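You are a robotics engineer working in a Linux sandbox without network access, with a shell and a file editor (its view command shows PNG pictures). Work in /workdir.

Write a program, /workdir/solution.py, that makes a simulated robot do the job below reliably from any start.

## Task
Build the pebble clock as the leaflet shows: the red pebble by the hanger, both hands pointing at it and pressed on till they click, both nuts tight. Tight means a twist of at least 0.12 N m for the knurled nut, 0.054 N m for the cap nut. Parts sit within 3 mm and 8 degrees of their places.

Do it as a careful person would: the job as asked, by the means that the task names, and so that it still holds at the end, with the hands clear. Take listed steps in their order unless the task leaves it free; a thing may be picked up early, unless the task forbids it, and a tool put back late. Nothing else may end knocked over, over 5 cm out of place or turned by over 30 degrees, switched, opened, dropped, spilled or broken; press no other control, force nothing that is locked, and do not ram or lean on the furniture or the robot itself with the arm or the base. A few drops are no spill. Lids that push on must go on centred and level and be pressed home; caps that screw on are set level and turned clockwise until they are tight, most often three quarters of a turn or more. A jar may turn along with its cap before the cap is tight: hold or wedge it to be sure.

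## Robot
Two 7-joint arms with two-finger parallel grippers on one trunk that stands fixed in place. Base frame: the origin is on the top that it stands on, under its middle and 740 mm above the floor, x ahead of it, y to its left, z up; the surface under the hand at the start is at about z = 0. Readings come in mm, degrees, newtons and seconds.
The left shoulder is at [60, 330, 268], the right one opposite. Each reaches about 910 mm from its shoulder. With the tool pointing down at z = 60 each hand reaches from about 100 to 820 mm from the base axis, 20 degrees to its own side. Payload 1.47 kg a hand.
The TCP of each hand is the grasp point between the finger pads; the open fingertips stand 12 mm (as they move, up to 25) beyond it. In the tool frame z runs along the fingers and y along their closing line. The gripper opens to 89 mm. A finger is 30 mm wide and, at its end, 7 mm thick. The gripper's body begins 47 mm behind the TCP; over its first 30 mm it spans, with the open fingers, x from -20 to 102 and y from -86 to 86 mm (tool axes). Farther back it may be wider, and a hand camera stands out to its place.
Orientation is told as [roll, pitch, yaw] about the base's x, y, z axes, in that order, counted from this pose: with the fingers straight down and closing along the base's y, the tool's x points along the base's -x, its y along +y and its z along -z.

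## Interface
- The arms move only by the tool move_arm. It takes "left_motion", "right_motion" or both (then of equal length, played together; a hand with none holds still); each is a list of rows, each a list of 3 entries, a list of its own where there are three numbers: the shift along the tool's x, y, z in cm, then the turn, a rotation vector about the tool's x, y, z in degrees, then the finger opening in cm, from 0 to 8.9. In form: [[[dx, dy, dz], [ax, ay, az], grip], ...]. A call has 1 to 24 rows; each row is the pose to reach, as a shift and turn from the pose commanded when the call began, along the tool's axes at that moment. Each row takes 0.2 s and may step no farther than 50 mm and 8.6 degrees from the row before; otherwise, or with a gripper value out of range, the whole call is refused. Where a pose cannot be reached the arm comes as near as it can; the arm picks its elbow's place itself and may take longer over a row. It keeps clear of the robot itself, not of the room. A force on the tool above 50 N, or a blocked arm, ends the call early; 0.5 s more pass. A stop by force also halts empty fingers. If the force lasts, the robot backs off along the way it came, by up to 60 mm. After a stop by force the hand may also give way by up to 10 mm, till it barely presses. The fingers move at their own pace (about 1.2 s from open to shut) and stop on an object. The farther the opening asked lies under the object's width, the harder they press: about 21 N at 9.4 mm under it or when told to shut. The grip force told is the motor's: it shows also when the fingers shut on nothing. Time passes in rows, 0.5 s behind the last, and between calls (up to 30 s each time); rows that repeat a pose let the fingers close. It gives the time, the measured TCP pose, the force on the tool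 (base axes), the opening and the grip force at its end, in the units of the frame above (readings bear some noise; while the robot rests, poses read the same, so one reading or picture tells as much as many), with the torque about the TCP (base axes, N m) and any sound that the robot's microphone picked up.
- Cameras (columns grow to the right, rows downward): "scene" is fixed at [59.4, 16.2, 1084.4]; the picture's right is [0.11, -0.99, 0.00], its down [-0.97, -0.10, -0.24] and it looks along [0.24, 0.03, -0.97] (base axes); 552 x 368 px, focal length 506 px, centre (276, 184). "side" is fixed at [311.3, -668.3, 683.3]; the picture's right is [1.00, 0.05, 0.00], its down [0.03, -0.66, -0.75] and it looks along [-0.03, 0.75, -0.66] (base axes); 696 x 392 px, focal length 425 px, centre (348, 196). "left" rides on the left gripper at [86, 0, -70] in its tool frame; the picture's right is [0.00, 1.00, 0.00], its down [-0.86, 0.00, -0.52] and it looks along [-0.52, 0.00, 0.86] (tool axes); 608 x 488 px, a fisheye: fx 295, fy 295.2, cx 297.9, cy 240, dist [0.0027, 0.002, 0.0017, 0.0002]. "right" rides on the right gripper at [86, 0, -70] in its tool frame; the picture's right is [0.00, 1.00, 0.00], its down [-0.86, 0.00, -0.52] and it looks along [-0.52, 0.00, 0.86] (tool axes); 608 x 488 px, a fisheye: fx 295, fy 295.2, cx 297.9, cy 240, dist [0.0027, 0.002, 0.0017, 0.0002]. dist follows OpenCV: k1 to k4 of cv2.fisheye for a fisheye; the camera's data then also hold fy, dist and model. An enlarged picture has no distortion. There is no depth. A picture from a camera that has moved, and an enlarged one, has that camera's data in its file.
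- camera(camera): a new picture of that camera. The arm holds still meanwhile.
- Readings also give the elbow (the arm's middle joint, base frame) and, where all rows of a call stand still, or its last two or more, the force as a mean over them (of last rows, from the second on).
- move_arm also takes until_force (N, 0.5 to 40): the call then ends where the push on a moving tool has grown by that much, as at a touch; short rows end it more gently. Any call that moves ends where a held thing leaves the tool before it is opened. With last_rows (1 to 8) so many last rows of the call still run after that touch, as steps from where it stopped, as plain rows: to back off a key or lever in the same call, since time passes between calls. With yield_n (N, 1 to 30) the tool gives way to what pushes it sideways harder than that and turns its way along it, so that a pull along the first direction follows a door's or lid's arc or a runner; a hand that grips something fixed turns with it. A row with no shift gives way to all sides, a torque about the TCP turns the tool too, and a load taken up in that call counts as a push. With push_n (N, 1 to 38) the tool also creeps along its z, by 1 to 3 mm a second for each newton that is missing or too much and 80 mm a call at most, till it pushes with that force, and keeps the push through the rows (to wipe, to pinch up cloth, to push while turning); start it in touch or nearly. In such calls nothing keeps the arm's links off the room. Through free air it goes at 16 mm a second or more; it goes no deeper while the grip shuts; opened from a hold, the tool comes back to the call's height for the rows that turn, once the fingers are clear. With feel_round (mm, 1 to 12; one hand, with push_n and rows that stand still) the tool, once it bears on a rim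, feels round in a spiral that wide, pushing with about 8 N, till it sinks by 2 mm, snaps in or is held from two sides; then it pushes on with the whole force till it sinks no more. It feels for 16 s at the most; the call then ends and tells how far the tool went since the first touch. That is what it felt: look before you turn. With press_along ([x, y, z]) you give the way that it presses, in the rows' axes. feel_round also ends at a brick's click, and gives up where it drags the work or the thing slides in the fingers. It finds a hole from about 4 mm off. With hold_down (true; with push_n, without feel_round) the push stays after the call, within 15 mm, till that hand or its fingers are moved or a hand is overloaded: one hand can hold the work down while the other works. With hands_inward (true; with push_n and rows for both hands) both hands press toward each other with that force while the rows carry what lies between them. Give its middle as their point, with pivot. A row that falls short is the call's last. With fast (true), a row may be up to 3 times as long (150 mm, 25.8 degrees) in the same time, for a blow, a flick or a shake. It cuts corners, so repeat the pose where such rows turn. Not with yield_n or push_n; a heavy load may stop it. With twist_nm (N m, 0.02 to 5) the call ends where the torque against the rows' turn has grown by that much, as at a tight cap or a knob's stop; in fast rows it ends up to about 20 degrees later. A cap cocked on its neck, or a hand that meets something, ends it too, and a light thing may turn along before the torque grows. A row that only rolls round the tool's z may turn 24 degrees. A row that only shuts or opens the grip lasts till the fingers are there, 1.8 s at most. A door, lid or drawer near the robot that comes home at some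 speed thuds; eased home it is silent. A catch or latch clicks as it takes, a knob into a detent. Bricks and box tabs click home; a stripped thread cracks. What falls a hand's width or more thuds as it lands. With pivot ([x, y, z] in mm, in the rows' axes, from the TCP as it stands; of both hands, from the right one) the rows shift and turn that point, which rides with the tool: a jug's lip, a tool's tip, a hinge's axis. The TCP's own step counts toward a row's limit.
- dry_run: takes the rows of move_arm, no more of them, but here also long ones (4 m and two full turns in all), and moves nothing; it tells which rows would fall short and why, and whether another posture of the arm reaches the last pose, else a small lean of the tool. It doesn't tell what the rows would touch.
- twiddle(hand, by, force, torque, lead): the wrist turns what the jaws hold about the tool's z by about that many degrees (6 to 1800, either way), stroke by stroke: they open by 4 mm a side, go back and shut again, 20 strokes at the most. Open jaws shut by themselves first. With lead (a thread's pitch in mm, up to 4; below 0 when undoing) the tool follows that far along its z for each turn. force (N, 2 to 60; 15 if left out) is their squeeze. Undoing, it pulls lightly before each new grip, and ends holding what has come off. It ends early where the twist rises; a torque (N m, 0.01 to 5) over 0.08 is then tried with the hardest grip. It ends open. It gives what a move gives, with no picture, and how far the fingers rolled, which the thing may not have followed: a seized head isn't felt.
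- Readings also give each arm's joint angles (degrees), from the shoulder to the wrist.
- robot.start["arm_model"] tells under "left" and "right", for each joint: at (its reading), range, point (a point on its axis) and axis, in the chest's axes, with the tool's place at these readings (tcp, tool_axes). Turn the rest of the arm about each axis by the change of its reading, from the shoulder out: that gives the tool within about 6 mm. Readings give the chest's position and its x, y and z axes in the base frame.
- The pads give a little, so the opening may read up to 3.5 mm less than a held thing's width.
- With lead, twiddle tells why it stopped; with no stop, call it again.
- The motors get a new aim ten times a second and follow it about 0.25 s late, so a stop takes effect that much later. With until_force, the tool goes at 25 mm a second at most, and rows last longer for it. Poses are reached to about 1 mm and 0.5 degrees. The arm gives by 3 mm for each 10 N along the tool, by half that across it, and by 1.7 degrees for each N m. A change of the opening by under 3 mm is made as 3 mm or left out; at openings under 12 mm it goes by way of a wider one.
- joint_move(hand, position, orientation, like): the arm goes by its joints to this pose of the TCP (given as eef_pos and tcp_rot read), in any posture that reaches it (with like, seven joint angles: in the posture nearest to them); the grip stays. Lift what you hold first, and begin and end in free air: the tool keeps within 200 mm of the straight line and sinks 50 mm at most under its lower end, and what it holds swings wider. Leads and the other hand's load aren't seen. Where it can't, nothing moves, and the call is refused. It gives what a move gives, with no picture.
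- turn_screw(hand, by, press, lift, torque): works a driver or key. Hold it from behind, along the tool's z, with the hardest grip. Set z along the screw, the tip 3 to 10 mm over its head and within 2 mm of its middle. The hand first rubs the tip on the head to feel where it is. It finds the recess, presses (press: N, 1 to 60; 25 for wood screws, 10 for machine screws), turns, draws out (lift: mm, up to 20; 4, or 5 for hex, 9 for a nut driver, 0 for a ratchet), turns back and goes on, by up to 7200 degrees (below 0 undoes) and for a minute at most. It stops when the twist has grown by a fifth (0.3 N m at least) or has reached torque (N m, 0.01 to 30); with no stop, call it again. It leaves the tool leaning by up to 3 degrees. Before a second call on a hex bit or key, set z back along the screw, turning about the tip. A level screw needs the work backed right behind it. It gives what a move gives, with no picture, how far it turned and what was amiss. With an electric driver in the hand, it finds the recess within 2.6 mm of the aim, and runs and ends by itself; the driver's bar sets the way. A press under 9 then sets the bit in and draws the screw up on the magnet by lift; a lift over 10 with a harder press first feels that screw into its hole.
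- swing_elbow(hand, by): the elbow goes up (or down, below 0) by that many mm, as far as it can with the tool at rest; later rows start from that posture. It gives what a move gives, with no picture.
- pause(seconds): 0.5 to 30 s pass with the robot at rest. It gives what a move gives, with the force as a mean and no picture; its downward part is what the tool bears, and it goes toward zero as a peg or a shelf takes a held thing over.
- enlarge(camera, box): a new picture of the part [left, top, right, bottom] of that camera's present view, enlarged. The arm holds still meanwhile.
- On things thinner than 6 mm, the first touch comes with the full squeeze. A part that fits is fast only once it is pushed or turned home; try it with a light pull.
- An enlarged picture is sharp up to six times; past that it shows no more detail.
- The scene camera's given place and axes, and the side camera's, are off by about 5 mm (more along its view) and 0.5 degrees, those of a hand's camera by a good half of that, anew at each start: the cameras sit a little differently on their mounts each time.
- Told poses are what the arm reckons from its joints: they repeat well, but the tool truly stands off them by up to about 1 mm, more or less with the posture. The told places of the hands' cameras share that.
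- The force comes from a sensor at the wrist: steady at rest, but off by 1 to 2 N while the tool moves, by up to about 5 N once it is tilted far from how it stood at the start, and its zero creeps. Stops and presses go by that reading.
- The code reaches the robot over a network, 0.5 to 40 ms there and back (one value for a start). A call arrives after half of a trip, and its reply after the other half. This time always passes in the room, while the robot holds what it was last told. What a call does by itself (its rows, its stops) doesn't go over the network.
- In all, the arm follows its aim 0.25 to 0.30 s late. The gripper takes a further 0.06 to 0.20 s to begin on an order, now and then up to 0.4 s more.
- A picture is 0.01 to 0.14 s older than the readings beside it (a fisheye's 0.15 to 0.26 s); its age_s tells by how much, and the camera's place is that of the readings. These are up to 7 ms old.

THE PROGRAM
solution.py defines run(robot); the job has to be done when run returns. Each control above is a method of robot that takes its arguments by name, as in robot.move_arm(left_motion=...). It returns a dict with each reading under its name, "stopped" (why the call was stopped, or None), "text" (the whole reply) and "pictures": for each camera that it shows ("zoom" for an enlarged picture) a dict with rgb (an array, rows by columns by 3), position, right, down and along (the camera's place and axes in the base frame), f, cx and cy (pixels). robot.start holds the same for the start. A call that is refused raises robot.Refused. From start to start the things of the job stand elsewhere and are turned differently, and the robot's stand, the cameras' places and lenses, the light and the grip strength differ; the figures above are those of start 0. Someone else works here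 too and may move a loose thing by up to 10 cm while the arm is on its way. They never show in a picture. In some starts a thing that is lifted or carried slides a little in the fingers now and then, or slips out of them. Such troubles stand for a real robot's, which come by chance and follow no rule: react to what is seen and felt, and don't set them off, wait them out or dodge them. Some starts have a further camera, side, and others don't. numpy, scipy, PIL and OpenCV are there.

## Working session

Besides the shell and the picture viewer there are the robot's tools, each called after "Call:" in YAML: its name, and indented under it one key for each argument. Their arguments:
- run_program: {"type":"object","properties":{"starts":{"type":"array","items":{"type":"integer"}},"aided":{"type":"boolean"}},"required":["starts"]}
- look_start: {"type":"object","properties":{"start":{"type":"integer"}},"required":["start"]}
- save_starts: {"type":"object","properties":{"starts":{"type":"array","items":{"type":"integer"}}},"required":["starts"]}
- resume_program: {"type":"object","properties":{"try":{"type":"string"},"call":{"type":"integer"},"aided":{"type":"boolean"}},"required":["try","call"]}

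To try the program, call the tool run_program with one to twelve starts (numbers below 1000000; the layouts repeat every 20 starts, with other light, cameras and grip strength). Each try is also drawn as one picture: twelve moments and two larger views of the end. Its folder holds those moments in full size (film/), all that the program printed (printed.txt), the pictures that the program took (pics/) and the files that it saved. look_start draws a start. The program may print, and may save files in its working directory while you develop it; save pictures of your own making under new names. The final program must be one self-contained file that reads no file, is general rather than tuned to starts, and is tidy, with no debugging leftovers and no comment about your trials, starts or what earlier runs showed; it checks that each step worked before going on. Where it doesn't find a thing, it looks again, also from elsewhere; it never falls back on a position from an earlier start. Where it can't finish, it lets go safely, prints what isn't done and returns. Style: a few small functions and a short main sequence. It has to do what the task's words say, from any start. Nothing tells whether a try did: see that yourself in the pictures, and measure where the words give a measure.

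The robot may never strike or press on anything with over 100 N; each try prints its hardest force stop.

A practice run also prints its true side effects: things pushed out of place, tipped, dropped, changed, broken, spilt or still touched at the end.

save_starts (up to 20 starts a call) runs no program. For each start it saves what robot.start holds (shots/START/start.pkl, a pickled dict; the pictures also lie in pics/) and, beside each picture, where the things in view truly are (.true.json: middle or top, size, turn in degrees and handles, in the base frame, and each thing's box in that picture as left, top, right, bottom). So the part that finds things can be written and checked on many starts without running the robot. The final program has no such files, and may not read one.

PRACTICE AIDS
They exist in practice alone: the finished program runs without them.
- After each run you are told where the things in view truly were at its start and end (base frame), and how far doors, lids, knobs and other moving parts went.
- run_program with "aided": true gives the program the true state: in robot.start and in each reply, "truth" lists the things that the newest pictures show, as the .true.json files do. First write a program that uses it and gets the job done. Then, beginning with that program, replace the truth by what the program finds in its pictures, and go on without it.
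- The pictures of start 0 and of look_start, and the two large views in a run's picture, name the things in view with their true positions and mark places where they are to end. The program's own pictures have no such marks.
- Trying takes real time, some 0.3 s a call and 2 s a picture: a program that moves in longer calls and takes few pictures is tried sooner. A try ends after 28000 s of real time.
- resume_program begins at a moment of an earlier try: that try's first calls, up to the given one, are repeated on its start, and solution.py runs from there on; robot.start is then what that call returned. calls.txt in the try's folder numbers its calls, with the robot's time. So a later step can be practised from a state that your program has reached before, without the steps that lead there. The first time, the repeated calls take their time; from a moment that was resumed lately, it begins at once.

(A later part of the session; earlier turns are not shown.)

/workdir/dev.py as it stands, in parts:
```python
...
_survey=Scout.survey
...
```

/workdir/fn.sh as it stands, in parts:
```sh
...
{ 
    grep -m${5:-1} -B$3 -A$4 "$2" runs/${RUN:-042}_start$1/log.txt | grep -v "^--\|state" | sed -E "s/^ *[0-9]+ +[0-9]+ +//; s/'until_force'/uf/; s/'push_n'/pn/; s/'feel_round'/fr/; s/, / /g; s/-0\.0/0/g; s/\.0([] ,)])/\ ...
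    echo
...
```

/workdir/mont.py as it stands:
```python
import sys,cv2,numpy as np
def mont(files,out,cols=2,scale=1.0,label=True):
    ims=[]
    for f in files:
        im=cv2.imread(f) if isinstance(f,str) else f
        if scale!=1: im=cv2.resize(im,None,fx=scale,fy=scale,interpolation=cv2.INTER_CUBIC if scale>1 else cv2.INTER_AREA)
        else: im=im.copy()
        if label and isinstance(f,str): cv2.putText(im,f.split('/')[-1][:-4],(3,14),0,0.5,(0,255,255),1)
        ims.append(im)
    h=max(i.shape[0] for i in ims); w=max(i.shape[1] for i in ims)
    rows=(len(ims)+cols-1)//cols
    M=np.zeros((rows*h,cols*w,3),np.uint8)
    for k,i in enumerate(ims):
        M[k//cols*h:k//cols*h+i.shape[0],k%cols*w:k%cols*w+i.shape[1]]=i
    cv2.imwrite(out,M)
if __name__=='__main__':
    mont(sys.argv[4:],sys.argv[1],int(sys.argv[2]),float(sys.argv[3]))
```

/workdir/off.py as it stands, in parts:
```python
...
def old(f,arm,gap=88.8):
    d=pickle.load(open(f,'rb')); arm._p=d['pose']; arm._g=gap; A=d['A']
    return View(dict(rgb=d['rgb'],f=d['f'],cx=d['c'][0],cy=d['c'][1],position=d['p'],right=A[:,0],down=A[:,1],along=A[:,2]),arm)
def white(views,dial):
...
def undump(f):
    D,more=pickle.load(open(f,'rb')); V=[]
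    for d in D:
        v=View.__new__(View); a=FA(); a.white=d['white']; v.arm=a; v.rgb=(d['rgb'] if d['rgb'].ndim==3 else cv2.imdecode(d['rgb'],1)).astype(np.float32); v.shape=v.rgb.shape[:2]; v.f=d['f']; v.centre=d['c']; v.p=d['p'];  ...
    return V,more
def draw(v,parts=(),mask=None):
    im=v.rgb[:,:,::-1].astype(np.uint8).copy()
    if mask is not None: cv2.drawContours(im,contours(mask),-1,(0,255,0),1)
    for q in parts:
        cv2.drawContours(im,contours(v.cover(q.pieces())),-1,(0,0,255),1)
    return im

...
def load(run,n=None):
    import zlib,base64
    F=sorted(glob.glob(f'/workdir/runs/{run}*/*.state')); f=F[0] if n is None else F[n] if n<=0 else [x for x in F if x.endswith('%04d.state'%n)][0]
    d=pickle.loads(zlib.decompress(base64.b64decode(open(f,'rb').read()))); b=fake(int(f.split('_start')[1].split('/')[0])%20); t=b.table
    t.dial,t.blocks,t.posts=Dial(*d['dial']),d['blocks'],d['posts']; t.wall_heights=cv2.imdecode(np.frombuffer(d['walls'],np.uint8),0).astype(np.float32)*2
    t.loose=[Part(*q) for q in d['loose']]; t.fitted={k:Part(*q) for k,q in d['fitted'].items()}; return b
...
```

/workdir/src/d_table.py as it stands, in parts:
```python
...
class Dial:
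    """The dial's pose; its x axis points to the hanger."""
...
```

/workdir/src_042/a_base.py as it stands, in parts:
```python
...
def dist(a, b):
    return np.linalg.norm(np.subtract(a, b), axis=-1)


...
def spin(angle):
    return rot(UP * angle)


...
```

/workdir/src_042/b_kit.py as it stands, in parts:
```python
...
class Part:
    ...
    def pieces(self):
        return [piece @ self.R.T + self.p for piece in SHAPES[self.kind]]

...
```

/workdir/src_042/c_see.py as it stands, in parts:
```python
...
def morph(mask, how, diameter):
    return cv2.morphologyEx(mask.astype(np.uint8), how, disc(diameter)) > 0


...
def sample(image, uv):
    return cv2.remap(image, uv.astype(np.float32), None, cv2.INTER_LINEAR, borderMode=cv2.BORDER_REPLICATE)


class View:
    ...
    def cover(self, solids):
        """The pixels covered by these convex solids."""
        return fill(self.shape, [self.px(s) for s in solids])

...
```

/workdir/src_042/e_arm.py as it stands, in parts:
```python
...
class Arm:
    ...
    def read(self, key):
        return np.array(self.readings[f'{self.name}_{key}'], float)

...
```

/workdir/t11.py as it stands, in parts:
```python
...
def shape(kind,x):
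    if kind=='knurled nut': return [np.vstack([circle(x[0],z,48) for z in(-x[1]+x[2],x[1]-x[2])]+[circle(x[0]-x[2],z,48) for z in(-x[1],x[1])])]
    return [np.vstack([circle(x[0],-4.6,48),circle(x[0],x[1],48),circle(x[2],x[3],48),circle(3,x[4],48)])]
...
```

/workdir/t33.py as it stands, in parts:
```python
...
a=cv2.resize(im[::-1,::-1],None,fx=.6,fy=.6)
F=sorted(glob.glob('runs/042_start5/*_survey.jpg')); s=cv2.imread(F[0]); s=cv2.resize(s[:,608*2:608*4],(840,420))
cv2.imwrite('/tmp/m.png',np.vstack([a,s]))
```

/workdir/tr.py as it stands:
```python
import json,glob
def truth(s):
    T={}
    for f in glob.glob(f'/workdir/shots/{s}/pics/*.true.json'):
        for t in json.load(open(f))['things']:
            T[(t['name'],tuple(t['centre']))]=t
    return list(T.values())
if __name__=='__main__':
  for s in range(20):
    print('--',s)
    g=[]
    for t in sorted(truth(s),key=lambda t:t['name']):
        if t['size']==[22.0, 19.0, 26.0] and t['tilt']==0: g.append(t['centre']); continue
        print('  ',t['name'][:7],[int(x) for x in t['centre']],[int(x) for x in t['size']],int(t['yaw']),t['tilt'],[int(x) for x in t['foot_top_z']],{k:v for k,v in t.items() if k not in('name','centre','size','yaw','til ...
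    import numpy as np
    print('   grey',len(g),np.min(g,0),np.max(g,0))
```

```bash
cd /workdir; grep -n "Looking\|FITTED\|PLAN\|locate\|strays" runs/044_start39/log.txt | sed -E "s/^([0-9]+): *[0-9]+ +[0-9]+ +/\1 /; s/, / /g; s/-0\.0/0/g; s/\.0([] ,)])/\1/g" | cut -c1-200 | sed -n 18,75p
```

```text
25 locate dark [320 361 29] 3 l [('bla' 0.57 0.44) ('gre' 0.8 0.77) ('hou' 0 0.37)] -> grey p [320.4 360.5 29.2] t0 h-136 | true d[0.4 0.5 0.4] t0 y-136 10s
26 locate dark [264 361 29] 3 l [('bla' 0.55 0.43) ('gre' 0.79 0.78) ('hou' 0.53 0.36)] -> grey p [264.4 360.4 29.2] t0 h-156 | true d[0.4 0.4 0.4] t0 y-155 12s
27 locate dark [265 416 29] 3 l [('bla' 0.56 0.46) ('gre' 0.77 0.79) ('hou' 0 0.36)] -> grey p [264.2 416.3 29.2] t0 h85 | true d[0.2 0.3 0.4] t0 y85 9s
28 locate dark [320 416 29] 3 l [('bla' 0.55 0.43) ('gre' 0.78 0.81) ('hou' 0 0.35)] -> grey p [320.3 416.4 29.5] t0 h-129 | true d[0.3 0.4 0.6] t0 y-129 9s
29 locate dark [377 416 29] 3 l [('bla' 0.56 0.45) ('gre' 0.75 0.78) ('hou' 0 0.4)] -> grey p [376.2 416.3 29.3] t0 h177 | true d[0.2 0.3 0.4] t0 y177 10s
30 locate dark [377 360 29] 3 l [('bla' 0.55 0.49) ('gre' 0.79 0.82) ('hou' 0.58 0.37)] -> grey p [376.1 360.4 29.2] t0 h-177 | true d[0.1 0.4 0.3] t0 y-177 9s
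32 locate dark [447 571 9] 5 l [('bla' 0 0.09) ('gre' 0 0.08) ('hou' 0.48 0.16)] -> None  20s
35 locate dark [183 -236 9] 5 r [('bla' 0 0.1) ('gre' 0 0.1) ('hou' 0 0.28)] -> None  21s
37 locate red [282 -337 9] 3 r [('red' 0 0.12) ('min' 0.79 0.77)] -> minute [301.5 -335.1 4.8] t0 h-177 | true d[0.1 0.7 -0.2] t0 y93 11s
39 PLAN knurle [271.3 -150.4 18.6] t0 h-87 l yaw -194 lean 0 roll -0 off 9 depth 3.2 w 20.2 hold 3.2 -> None [496 392 27] yaw -194 tip 0 t0 short 0.5 cost [inf 19.9] 2.6s
46 locate brass [505 390 5] 3 l [('knu' 0.81 0.79) ('cap' 0.56 0.29)] -> knurle [504.5 390.5 4.5] t0 h-20 | true d[0.5 0.5 0.5] t0 y99 11s
48 PLAN knurle [504.5 390.5 4.5] t0 h-20 l yaw -128 lean 0 roll -0 off 0 depth 2 w 20.2 hold 2 -> [0 0] [319 120 61] yaw -128 tip 0 t0 short 0 cost [23.5] 9.1s
67 FITTED knurle [318.4 121.6 38.5] t0 h0 1
69 PLAN red pe [294.3 -153.5 19.4] t66 h146 l yaw -199 lean 10 roll 0 off 10.7 depth 4.3 w 27.2 hold 2.8 -> [68 0] [310 42 68] yaw -252 tip 56 t0 short 4.8 cost [62] 3.4s
84 FITTED red pe [310.4 54.3 43.5] t2 h23 2
86 PLAN black  [330.9 -204.9 29.2] t0 h11 r yaw -197 lean 0 roll 0 off 0 depth 7.2 w 23 hold 7.2 -> [0 -68] [251 131 61] yaw -197 tip 0 t0 short 0 cost [6.6] 2.6s
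99 FITTED black  [250.9 130.3 42.7] t0 h10 3
101 PLAN black  [386.6 -206.5 29.1] t0 h-100 r yaw -127 lean 0 roll 0 off 0 depth 7.2 w 23 hold 7.2 -> [0 68] [387 114 61] yaw -97 tip 0 t0 short 0 cost [6.3] 6.5s
114 FITTED black  [385.8 113.9 42.4] t0 h-69 4
116 PLAN grey p [264.4 304.5 29.3] t0 h44 r yaw -248 lean 0 roll 0 off 0 depth 7.2 w 22.4 hold 4.5 -> [34 -59] [257 95 61] yaw -248 tip 0 t0 short 0 cost [23.4] 8.9s
131 FITTED grey p [256.8 95.2 43.5] t0 h44 5
133 PLAN grey p [320.3 304.3 29.5] t0 h127 l yaw -191 lean 0 roll 0 off 0 depth 7.2 w 20.9 hold 5 -> [-59 34] [360 177 61] yaw -191 tip 0 t0 short 0 cost [22] 8.1s
150 FITTED grey p [359.4 175.9 43.4] t0 h129 6
152 PLAN grey p [320.4 360.5 29.2] t0 h-136 l yaw -195 lean -10 roll 0 off 9 depth 6.3 w 22 hold 3.2 -> [-59 -34] [286 186 63] yaw -195 tip 10 t0 short 0 cost [16.8] 6.6s
167 FITTED grey p [291.4 183.3 43.1] t0 h-135 7
169 PLAN grey p [264.4 360.4 29.2] t0 h-156 l yaw -156 lean -20 roll 0 off 10.7 depth 6.3 w 19.8 hold 2.5 -> [34 59] [369 79 64] yaw -156 tip 20 t0 short 0.3 cost [25.2] 4.9s
182 locate dark [373 81 43] 5 l [('bla' 0 0.39) ('gre' 0 0.43) ('hou' 0 0.35)] -> None  23s
183:Looking again: the grey pebble is not where it was let go
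185 strays 34 loose 7 fitted 7
186 locate dark [269 220 43] 2 l [] -> None  10s
187 locate dark [299 167 43] 2 l [] -> None  6s
188 locate dark [326 189 43] 5 l [('bla' 0 0.15) ('gre' 0 0.17) ('hou' 0 0.5)] -> None  17s
189 locate dark [348 212 43] 2 l [] -> None  6s
190 locate dark [369 192 43] 2 l [] -> None  5s
191 locate dark [323 106 43] 2 l [] -> None  5s
192 locate dark [373 81 43] 5 l [('bla' 0 0.4) ('gre' 0 0.45) ('hou' 0 0.32)] -> None  18s
193 locate dark [398 86 43] 5 l [('bla' 0 0.36) ('gre' 0 0.41) ('hou' 0 0.35)] -> None  16s
194 locate dark [324 34 43] 2 l [] -> None  6s
195 locate dark [265 76 43] 4 l [] -> None  10s
196 locate dark [226 66 43] 2 l [] -> None  4s
197 locate dark [229 113 43] 2 l [] -> None  5s
198 locate dark [227 153 43] 2 l [] -> None  4s
199 locate dark [195 140 9] 4 l [] -> None  13s
200 locate dark [212 -74 9] 5 r [('bla' 0 0.17) ('gre' 0 0.17) ('hou' 0 0.42)] -> None  23s
201 locate dark [184 -176 9] 5 r [('bla' 0 0.11) ('gre' 0 0.12) ('hou' 0 0.28)] -> None  21s
202 locate dark [215 -263 17] 5 r [('bla' 0 0.35) ('gre' 0 0.35) ('hou' 0 0.76)] -> None  18s
204 locate dark [419 -189 9] 4 r [] -> None  10s
205 locate dark [457 -73 9] 3 r [('bla' 0.86 0.59) ('gre' 0.53 0.35) ('hou' 0.5 0.3)] -> black  [458.6 -71.5 12.1] t59 h170 | true d[-0.3 0.8 -0.4] t58 y-166 9s
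207 PLAN black  [458.6 -71.5 12.1] t59 h170 r yaw -10 lean -28 roll 0 off 0 depth 4.3 w 23.4 hold 2.9 -> [-68 0] [336 185 65] yaw -25 tip 31 t0 short 4.5 cost [50.7] 2.8s
220 FITTED black  [326.6 190 43] t0 h167 8
222 PLAN grey p [264.2 416.3 29.2] t0 h85 l yaw -208 lean -20 roll 0 off 9 depth 5.4 w 22.4 hold 2.9 -> [34 59] [371 81 64] yaw -148 tip 20 t0 short 0 cost [30.7] 4.8s
241 locate dark [372 80 43] 5 l [('bla' 0 0.22) ('gre' 0 0.25) ('hou' 0 0.24)] -> None  18s
242:Looking again: the grey pebble is not where it was let go
243 strays 27 loose 6 fitted 8
244 locate dark [439 568 9] 5 l [('bla' 0.48 0.11) ('gre' 0.47 0.11) ('hou' 0 0.19)] -> None  21s
245 locate dark [321 264 9] 2 l [] -> None  5s
246 locate dark [292 265 9] 5 l [] -> None  14s
247 locate dark [290 216 43] 2 l [] -> None  5s
```

View /workdir/runs/044_start39/film.png

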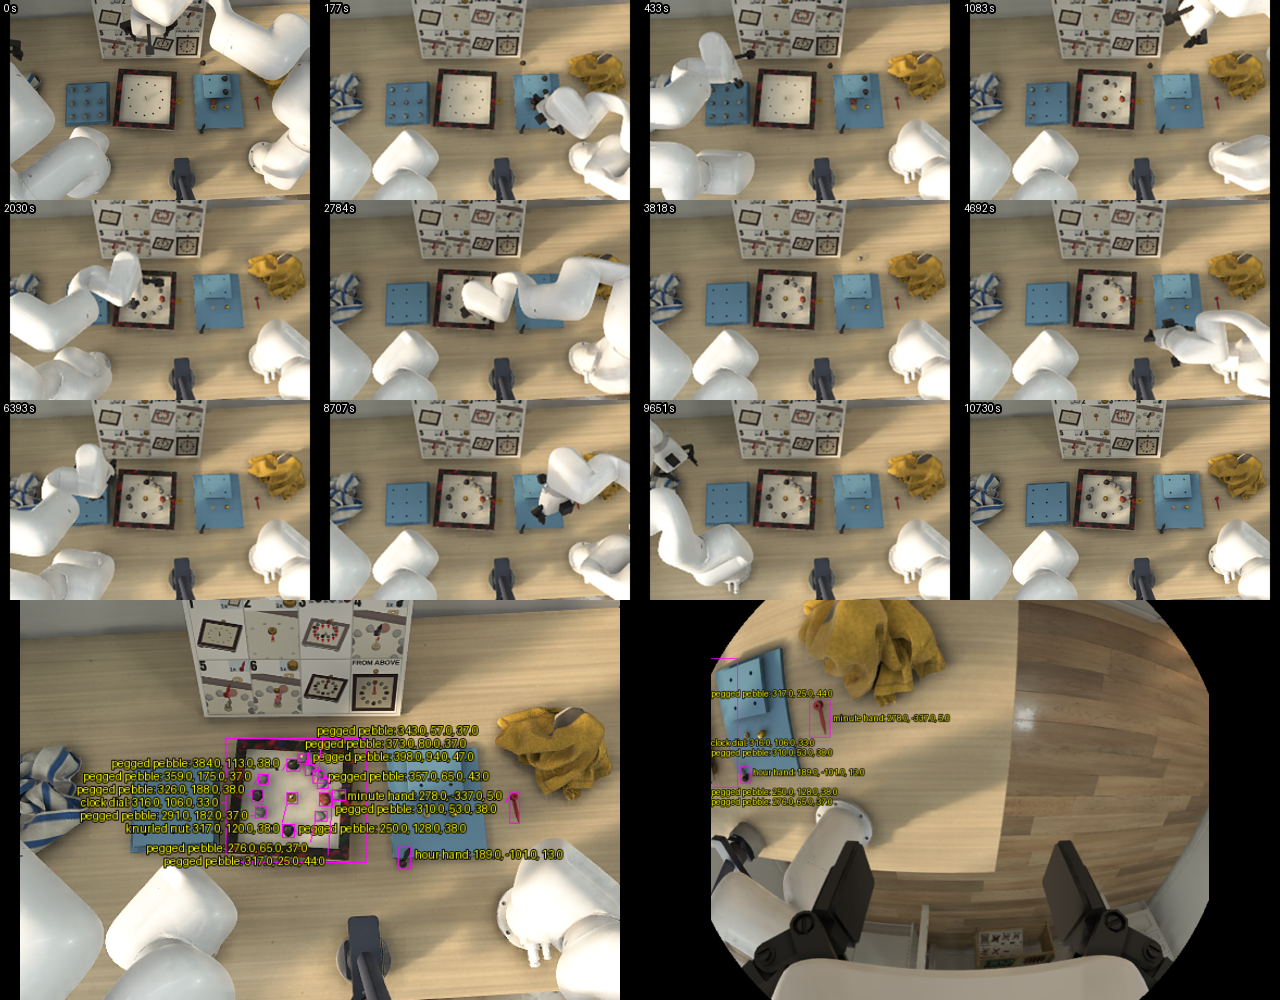

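```bash
cd /workdir && ls runs/044_start39 | grep -v state | sed -n 55,110p | tr '\n' ' '; sed -n 169,183p runs/044_start39/log.txt | sed -E "s/^ *[0-9]+ +[0-9]+ +//; s/, / /g; s/-0\.0/0/g; s/\.0([] ,)])/\1/g" | cut -c1-200; head -22 runs/044_start39/log.txt | sed -E "s/^ *[0-9]+ +[0-9]+ +//; s/, / /g; s/-0\.0/0/g; s/\.0([] ,)])/\1/g" | cut -c1-160
```

```text
0518_ins.jpg 0526_ins.jpg 0537_ins.jpg 0544_ins.jpg 0555_ins.jpg 0568_ins.jpg 0571_ins.jpg 0582_ins.jpg 0594_ins.jpg 0597_ins.jpg 0608_ins.jpg 0619_ins.jpg 0619_ins.pk 0635_loc.jpg 0635_loc.pk 0663_survey.jpg 0671_loc.jpg 0671_loc.pk 0677_loc.jpg 0677_loc.pk 0692_loc.jpg 0692_loc.pk 0698_loc.jpg 0698_loc.pk 0704_loc.jpg 0704_loc.pk 0710_loc.jpg 0710_loc.pk 0725_loc.jpg 0725_loc.pk 0740_loc.jpg 0740_loc.pk 0746_loc.jpg 0746_loc.pk 0758_loc.jpg 0758_loc.pk 0764_loc.jpg 0764_loc.pk 0770_loc.jpg 0770_loc.pk 0776_loc.jpg 0776_loc.pk 0788_loc.jpg 0788_loc.pk 0805_loc.jpg 0805_loc.pk 0820_loc.jpg 0820_loc.pk 0835_loc.jpg 0835_loc.pk 0848_loc.jpg 0848_loc.pk 0858_loc.jpg 0858_loc.pk 0862_ins.jpg 0871_ins.jpg PLAN grey p [264.4 360.4 29.2] t0 h-156 l yaw -156 lean -20 roll 0 off 10.7 depth 6.3 w 19.8 hold 2.5 -> [34 59] [369 79 64] yaw -156 tip 20 t0 short 0.3 cost [25.2] 4.9s
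inspect #597 grey p [264.4 360.4 29.2] t0 h-156 n 72 sc 0.79 fill 0.98 OK ('d' [-0.2 -0.2 0] [0 0 0]) | true d[0.2 0.2 0.4] t0 y-155.0
#602 l 3 {'until_force': 4} [260.2 358.4 51] [0 -20 -156] F [0.5 1.1 -0.5] g28.1/0 
#603 l 1 {} [260.3 358.5 51] [1 -20 -156] F [0.6 1 -0.4] g19.1/22 
#604 l 3 {'until_force': 6} [260.7 359.2 114.5] [0 -20 -156] F [0.3 1.2 -1] g19.1/22 
dial [317.7 121.4 0] 263.3 ('true' [317.8 121.4] 263)
inspect #608 grey p [373.1 80.9 93] t0 h-157 n 46 sc 0.86 fill 0.75 OK ('d' [-0.6 0 0] [0 0 -1]) | true d[0.5 -0.3 0.4] t0 y-155.0
#613 l 12 {'until_force': 2.5} [368.5 79.9 65] [0 -20 -156] F [0.4 1.1 -0.2] g19.1/22  STOP12 touch
#614 l 5 {'push_n': 10} [368.7 79.7 64.8] [0 -20 -156] F [-2.4 3 7.5] g19.1/21 
#615 l 5 {'push_n': 1} [368.7 79.7 64.9] [0 -20 -156] F [-0.5 1.8 2.3] g19.1/22 
#616 l 1 {} [368.7 79.4 63.8] [0 -20 -156] F [0.5 0.9 -0.4] g28.7/0 
dial [318.2 121.3 0] 263.3 ('true' [317.8 121.4] 263)
inspect #619 grey p [372.7 80.7 43] t0 h-156 n 73 sc 0.00 fill 0.45 NO ('d' [-0.1 0 0.1] [0 0 -1]) | true d[0.5 -0.3 0.2] t0 y-155.0
locate dark [373 81 43] 5 l [('bla' 0 0.39) ('gre' 0 0.43) ('hou' 0 0.35)] -> None  23s
Looking again: the grey pebble is not where it was let go
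resid 0.11 0.27
cal right [-1.92 -1.21 3.44 -0.23 0.04 0.07] 0.64
dial [319 120.8 0] 263.4 ('true' [318.8 120.4] 263)
resid 0.09 0.27
cal left [0.08 1.82 -6.8 0.3 0.27 09] 0.7
dial [318.7 120.5 0] 263.3 ('true' [318.8 120.4] 263)
strays 64 loose 0 fitted 0
locate dark [222 78 43] 4 l [] -> None  11s
locate dark [220 50 43] 2 l [] -> None  7s
locate dark [185 -100 9] 3 r [('bla' 0.54 0.11) ('gre' 0.51 0.11) ('hou' 0.74 0.35)] -> hour h [177 -93.7 7.5] t26 h-28 | true d[0.5 0.7 0.7] t25 y-114 19s
locate dark [187 -127 9] 5 r [('bla' 0 0.15) ('gre' 0 0.16) ('hou' 0 0.4)] -> None  39s
locate brass [272 -151 17] 3 r [('knu' 0.77 0.57) ('cap' 0.47 0.23)] -> knurle [271.3 -150.4 18.6] t0 h-87 | true d[0.3 0.6 0.6] t0 y93 12s
locate red [294 -153 17] 3 r [('red' 0.84 0.8) ('min' 0 0.33)] -> red pe [294.3 -153.5 19.4] t66 h146 | true d[-0.3 0.2 0.5] t64 y62 12s
locate brass [271 -204 17] 3 r [('knu' 0 0.34) ('cap' 0.75 0.76)] -> cap nu [270.8 -202.8 18.7] t0 h-47 | true none 14s
locate dark [331 -204 29] 3 r [('bla' 0.86 0.85) ('gre' 0.61 0.44) ('hou' 0 0.29)] -> black  [330.9 -204.9 29.2] t0 h11 | true d[0.9 0.1 0.3] t0 y12 15s
locate dark [387 -206 29] 3 r [('bla' 0.83 0.83) ('gre' 0.58 0.47) ('hou' 0 0.32)] -> black  [386.6 -206.5 29.1] t0 h-100 | true d[-0.4 0.5 0.1] t0 y-99 18s
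locate dark [466 -127 9] 5 r [] -> None  17s
locate dark [422 -98 9] 5 r [('bla' 0 0.1) ('gre' 0 0.11) ('hou' 0 0.34)] -> None  30s
route r [423 -77 114] [483 -184 114] [[394 -123 114] [440 -203 114]]
locate dark [512 -97 9] 5 r [('bla' 0 0.07) ('gre' 0.48 0.08) ('hou' 0 0.17)] -> None  35s
locate dark [381 98 43] 4 l [] -> None  18s
locate dark [249 223 43] 2 l [] -> None  6s
```

```bash
cd /workdir && python3 -c "
import cv2,glob,numpy as np
d='runs/044_start39/'
a=cv2.imread(d+'0635_loc.jpg'); a=cv2.resize(a,None,fx=.5,fy=.5)
s=cv2.resize(cv2.imread(d+'0663_survey.jpg'),None,fx=.625,fy=.625)
L=sorted(glob.glob(d+'0*_loc.jpg'))
b=[cv2.resize(cv2.imread(f),None,fx=.5,fy=.5) for f in L[9:10]]
print(L[9],s.shape,a.shape)
W=1520
pad=lambda x:cv2.copyMakeBorder(x[:,:W],0,0,0,max(0,W-x.shape[1]),0)
cv2.imwrite('/tmp/m.png',np.vstack([pad(a),pad(b[0]),pad(s[:,:W]),pad(s[:,W:])]))"
```

```text
runs/044_start39/0191_loc.jpg (380, 3040, 3) (304, 1520, 3)
```

View /tmp/m.png

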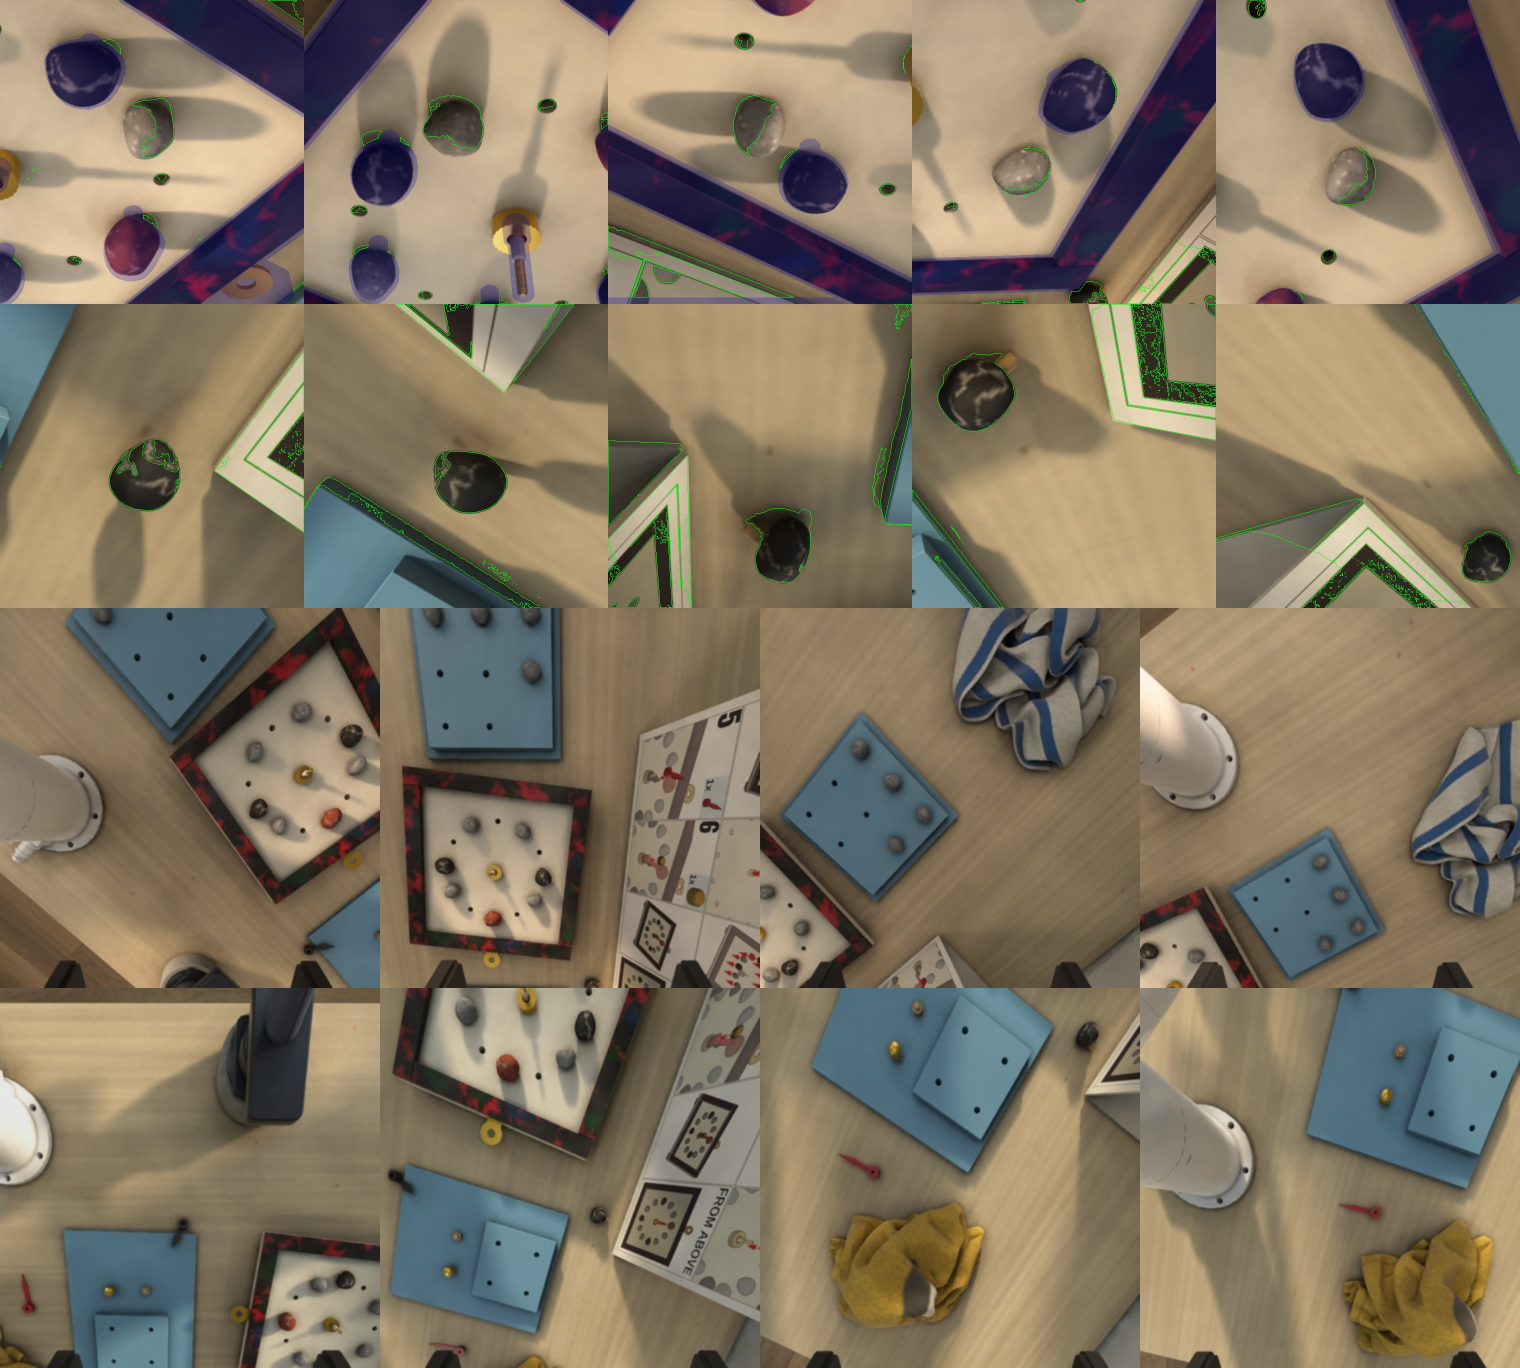

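```bash
cd /workdir && ls runs/044_start39/*.pk | wc -l; ls runs/0[34]*/*_loc.pk | wc -l; ls runs/0[34]*/*_ins.pk | wc -l; cat > t36.py <<'E'
from off import *
V,m=undump('runs/044_start39/0635_loc.pk')
part=Part('grey pebble',[372.6,80.7,43.1],spin(-155))
rows=[]
for v in V[:5]:
    r,g,b=np.moveaxis(np.log(v.rgb/v.arm.white+.03),-1,0); warm,light=r-b,(r+g+b)/3
    ins=morph(v.cover(part.pieces()[:1]),cv2.MORPH_ERODE,7); out=~morph(ins,cv2.MORPH_DILATE,25)&~v.hid
    im=np.full((300,300,3),255,np.uint8)
    for k in np.arange(-.3,.31,.1): cv2.line(im,(int(150+k*400),0),(int(150+k*400),300),(200,200,200) if abs(k)>.01 else (0,0,0))
    for k in np.arange(-1.5,.5,.5): cv2.line(im,(0,int(60-k*140)),(300,int(60-k*140)),(200,200,200) if abs(k)>.01 else (0,0,0))
    for msk,c,st in ((out,(0,160,0),13),(ins,(0,0,255),3)):
        x=np.clip(150+warm[msk][::st]*400,0,299).astype(int); y=np.clip(60-light[msk][::st]*140,0,299).astype(int); im[y,x]=c
    w=cv2.resize(np.uint8(np.clip(128+warm*500,0,255)),(300,300))
    q=cv2.resize(np.uint8(np.clip(200+(light-2.5*warm)*150,0,255)),(300,300))
    rows.append(np.vstack([cv2.resize(draw(v),(300,300)),im,cv2.cvtColor(w,8),cv2.cvtColor(q,8)]))
cv2.imwrite('/tmp/m.png',np.hstack(rows))
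E
python3 t36.py
```

```text
448
683
104
```

View /tmp/m.png

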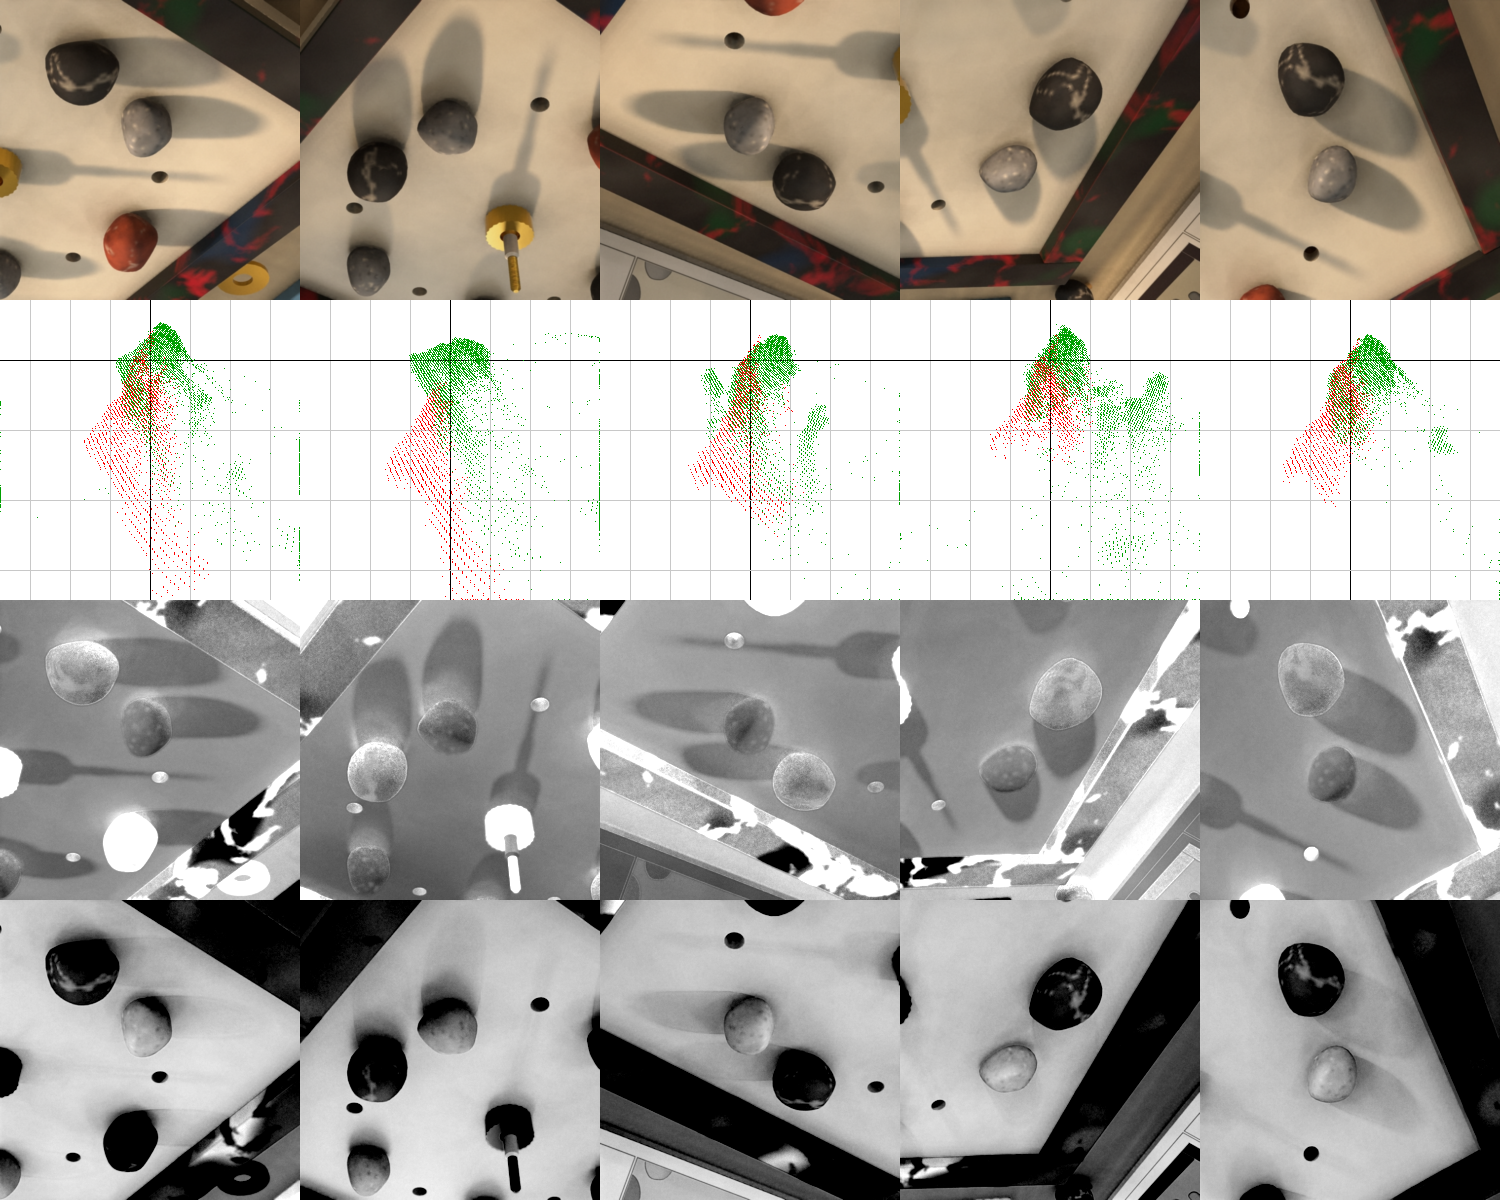

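```bash
cd /workdir && cat > t36.py <<'E'
from off import *
def show(V):
  rows=[]
  for v in V[:5]:
    L=np.log(v.rgb/v.arm.white+.03); s=v.f/(v.p[2]-40)*.85
    r,g,b=np.moveaxis(cv2.GaussianBlur(L,(0,0),.3*s),-1,0); warm,light,green=r-b,(r+g+b)/3,g-(r+b)/2
    l=L.mean(2); hp=cv2.GaussianBlur(l,(0,0),.2*s)-cv2.GaussianBlur(l,(0,0),.5*s); e=np.sqrt(cv2.GaussianBlur(hp**2,(0,0),.8*s))
    G=lambda x:cv2.cvtColor(cv2.resize(np.uint8(np.clip(x,0,255)),(300,300)),8)
    rows.append(np.vstack([cv2.resize(draw(v),(300,300)),G(128+green*2000),G(e*8000)]))
  return np.hstack(rows)
V,m=undump('runs/044_start39/0635_loc.pk')
cv2.imwrite('/tmp/m.png',show(V))
E
python3 t36.py
```

```text
(no output)
```

View /tmp/m.png

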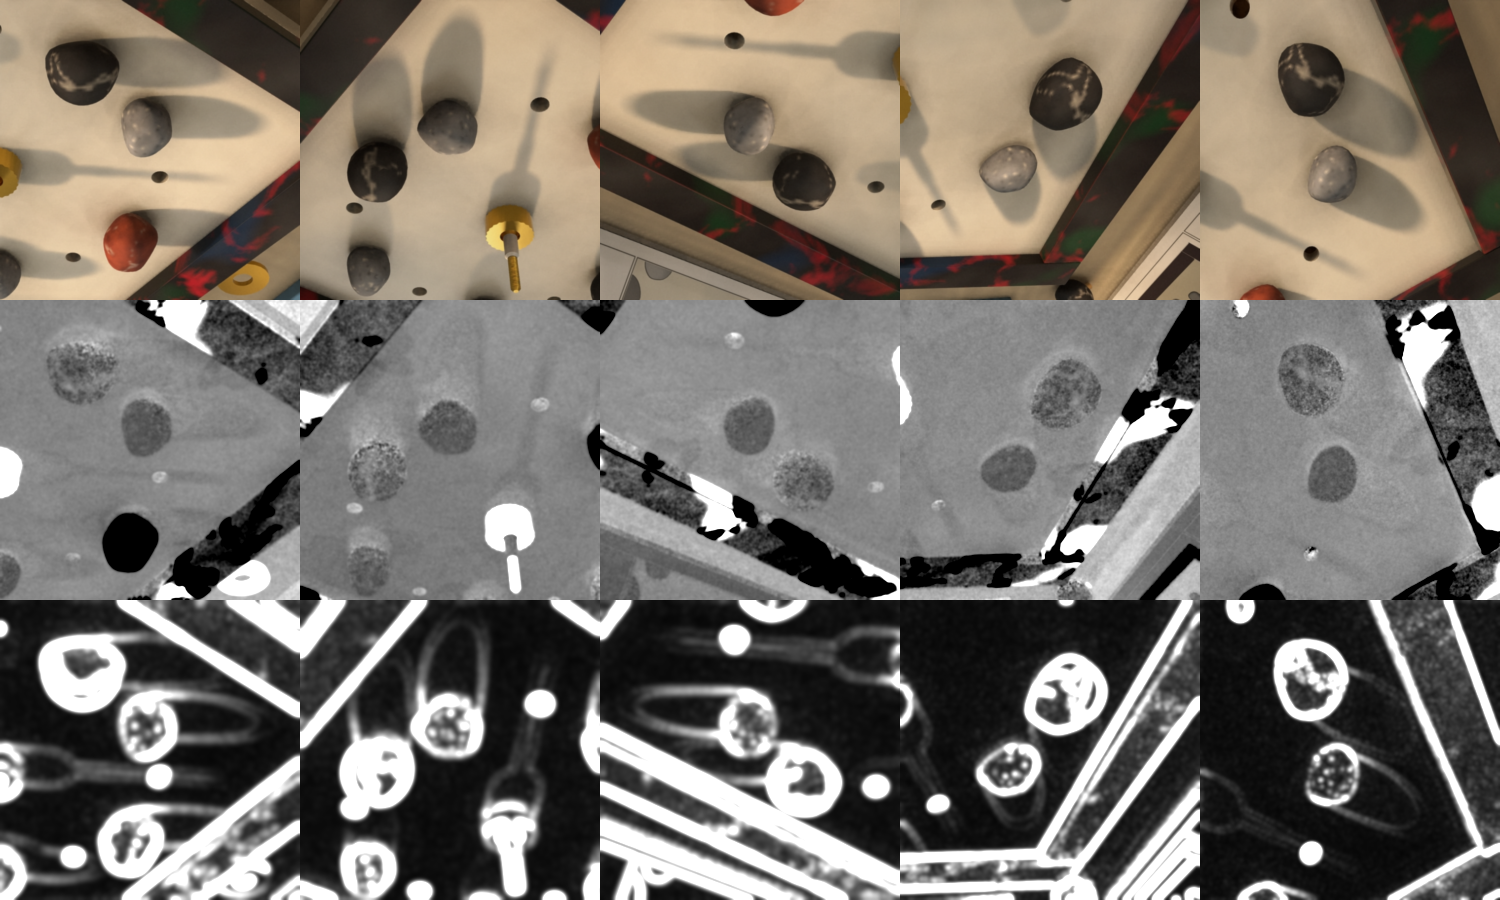

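```bash
cd /workdir && cat > t37.py <<'E'
from off import *
import zlib,base64,re
R=sorted(glob.glob('runs/044_start*'))+sorted(glob.glob('runs/042_start*'))
tiles=[]
for d in R:
    st=pickle.loads(zlib.decompress(base64.b64decode(open(sorted(glob.glob(d+'/*.state'))[0],'rb').read())))
    f=sorted(glob.glob(d+'/*_survey.jpg'))
    import json
    Z=sorted(glob.glob(d+'/pics/*_zoom.json'),key=lambda s:int(s.split('/')[-1].split('_')[0]))
    dial=Dial(*st['dial']); best=None
    for z in Z[::-1][:150]:
        c=json.load(open(z)); p=np.array(c['position']); a=np.array(c['along'])
        if c['f']>400 and a[2]<-.9 and p[2]>400 and dist((p-a*p[2]/a[2])[:2],dial.p[:2])<170: best=z; break
    if best is None:
        for z in Z[::-1]:
            c=json.load(open(z)); p=np.array(c['position'])
            if c['f']<200 and dist(p[:2],dial.p[:2])<150: best=z; break
    c=json.load(open(best)); rgb=cv2.GaussianBlur(cv2.imread(best[:-4]+'png')[:,:,::-1].astype(np.float32),(0,0),1)
    A=np.array([c['right'],c['down'],c['along']]).T
    G=np.stack(np.meshgrid(np.arange(-130,130.),np.arange(-130,130.),[42],indexing='ij'),-1)[:,:,0]@dial.R.T+dial.p
    q=(G-c['position'])@A; uv=q[...,:2]/q[...,2:]*c['f']+[c['cx'],c['cy']]
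    im=sample(rgb,uv); face=im[40:220,40:220].reshape(-1,3)
    W=[a[2] for a in st['arms']]; m=np.log(np.median(face,0)); white=min(W,key=lambda w:np.ptp(np.log(w)-m))
    L=np.log(im/white+.03); r,g,b=np.moveaxis(cv2.GaussianBlur(L,(0,0),.8),-1,0); green=g-(r+b)/2
    t=cv2.cvtColor(np.uint8(np.clip(128+green*2500,0,255)),8); t[(green<-.011)&(green>-.06)]*=np.uint8([1,0,1])
    tiles.append(np.hstack([cv2.putText(np.uint8(im[:,:,::-1]).copy(),d[-7:],(5,15),0,.5,(0,255,0),1),t]))
while len(tiles)%3: tiles.append(tiles[0]*0)
cv2.imwrite('/tmp/m.png',cv2.resize(np.vstack([np.hstack(tiles[k:k+3]) for k in range(0,len(tiles),3)]),None,fx=.85,fy=.85))
E
python3 t37.py
```

```text
(no output)
```

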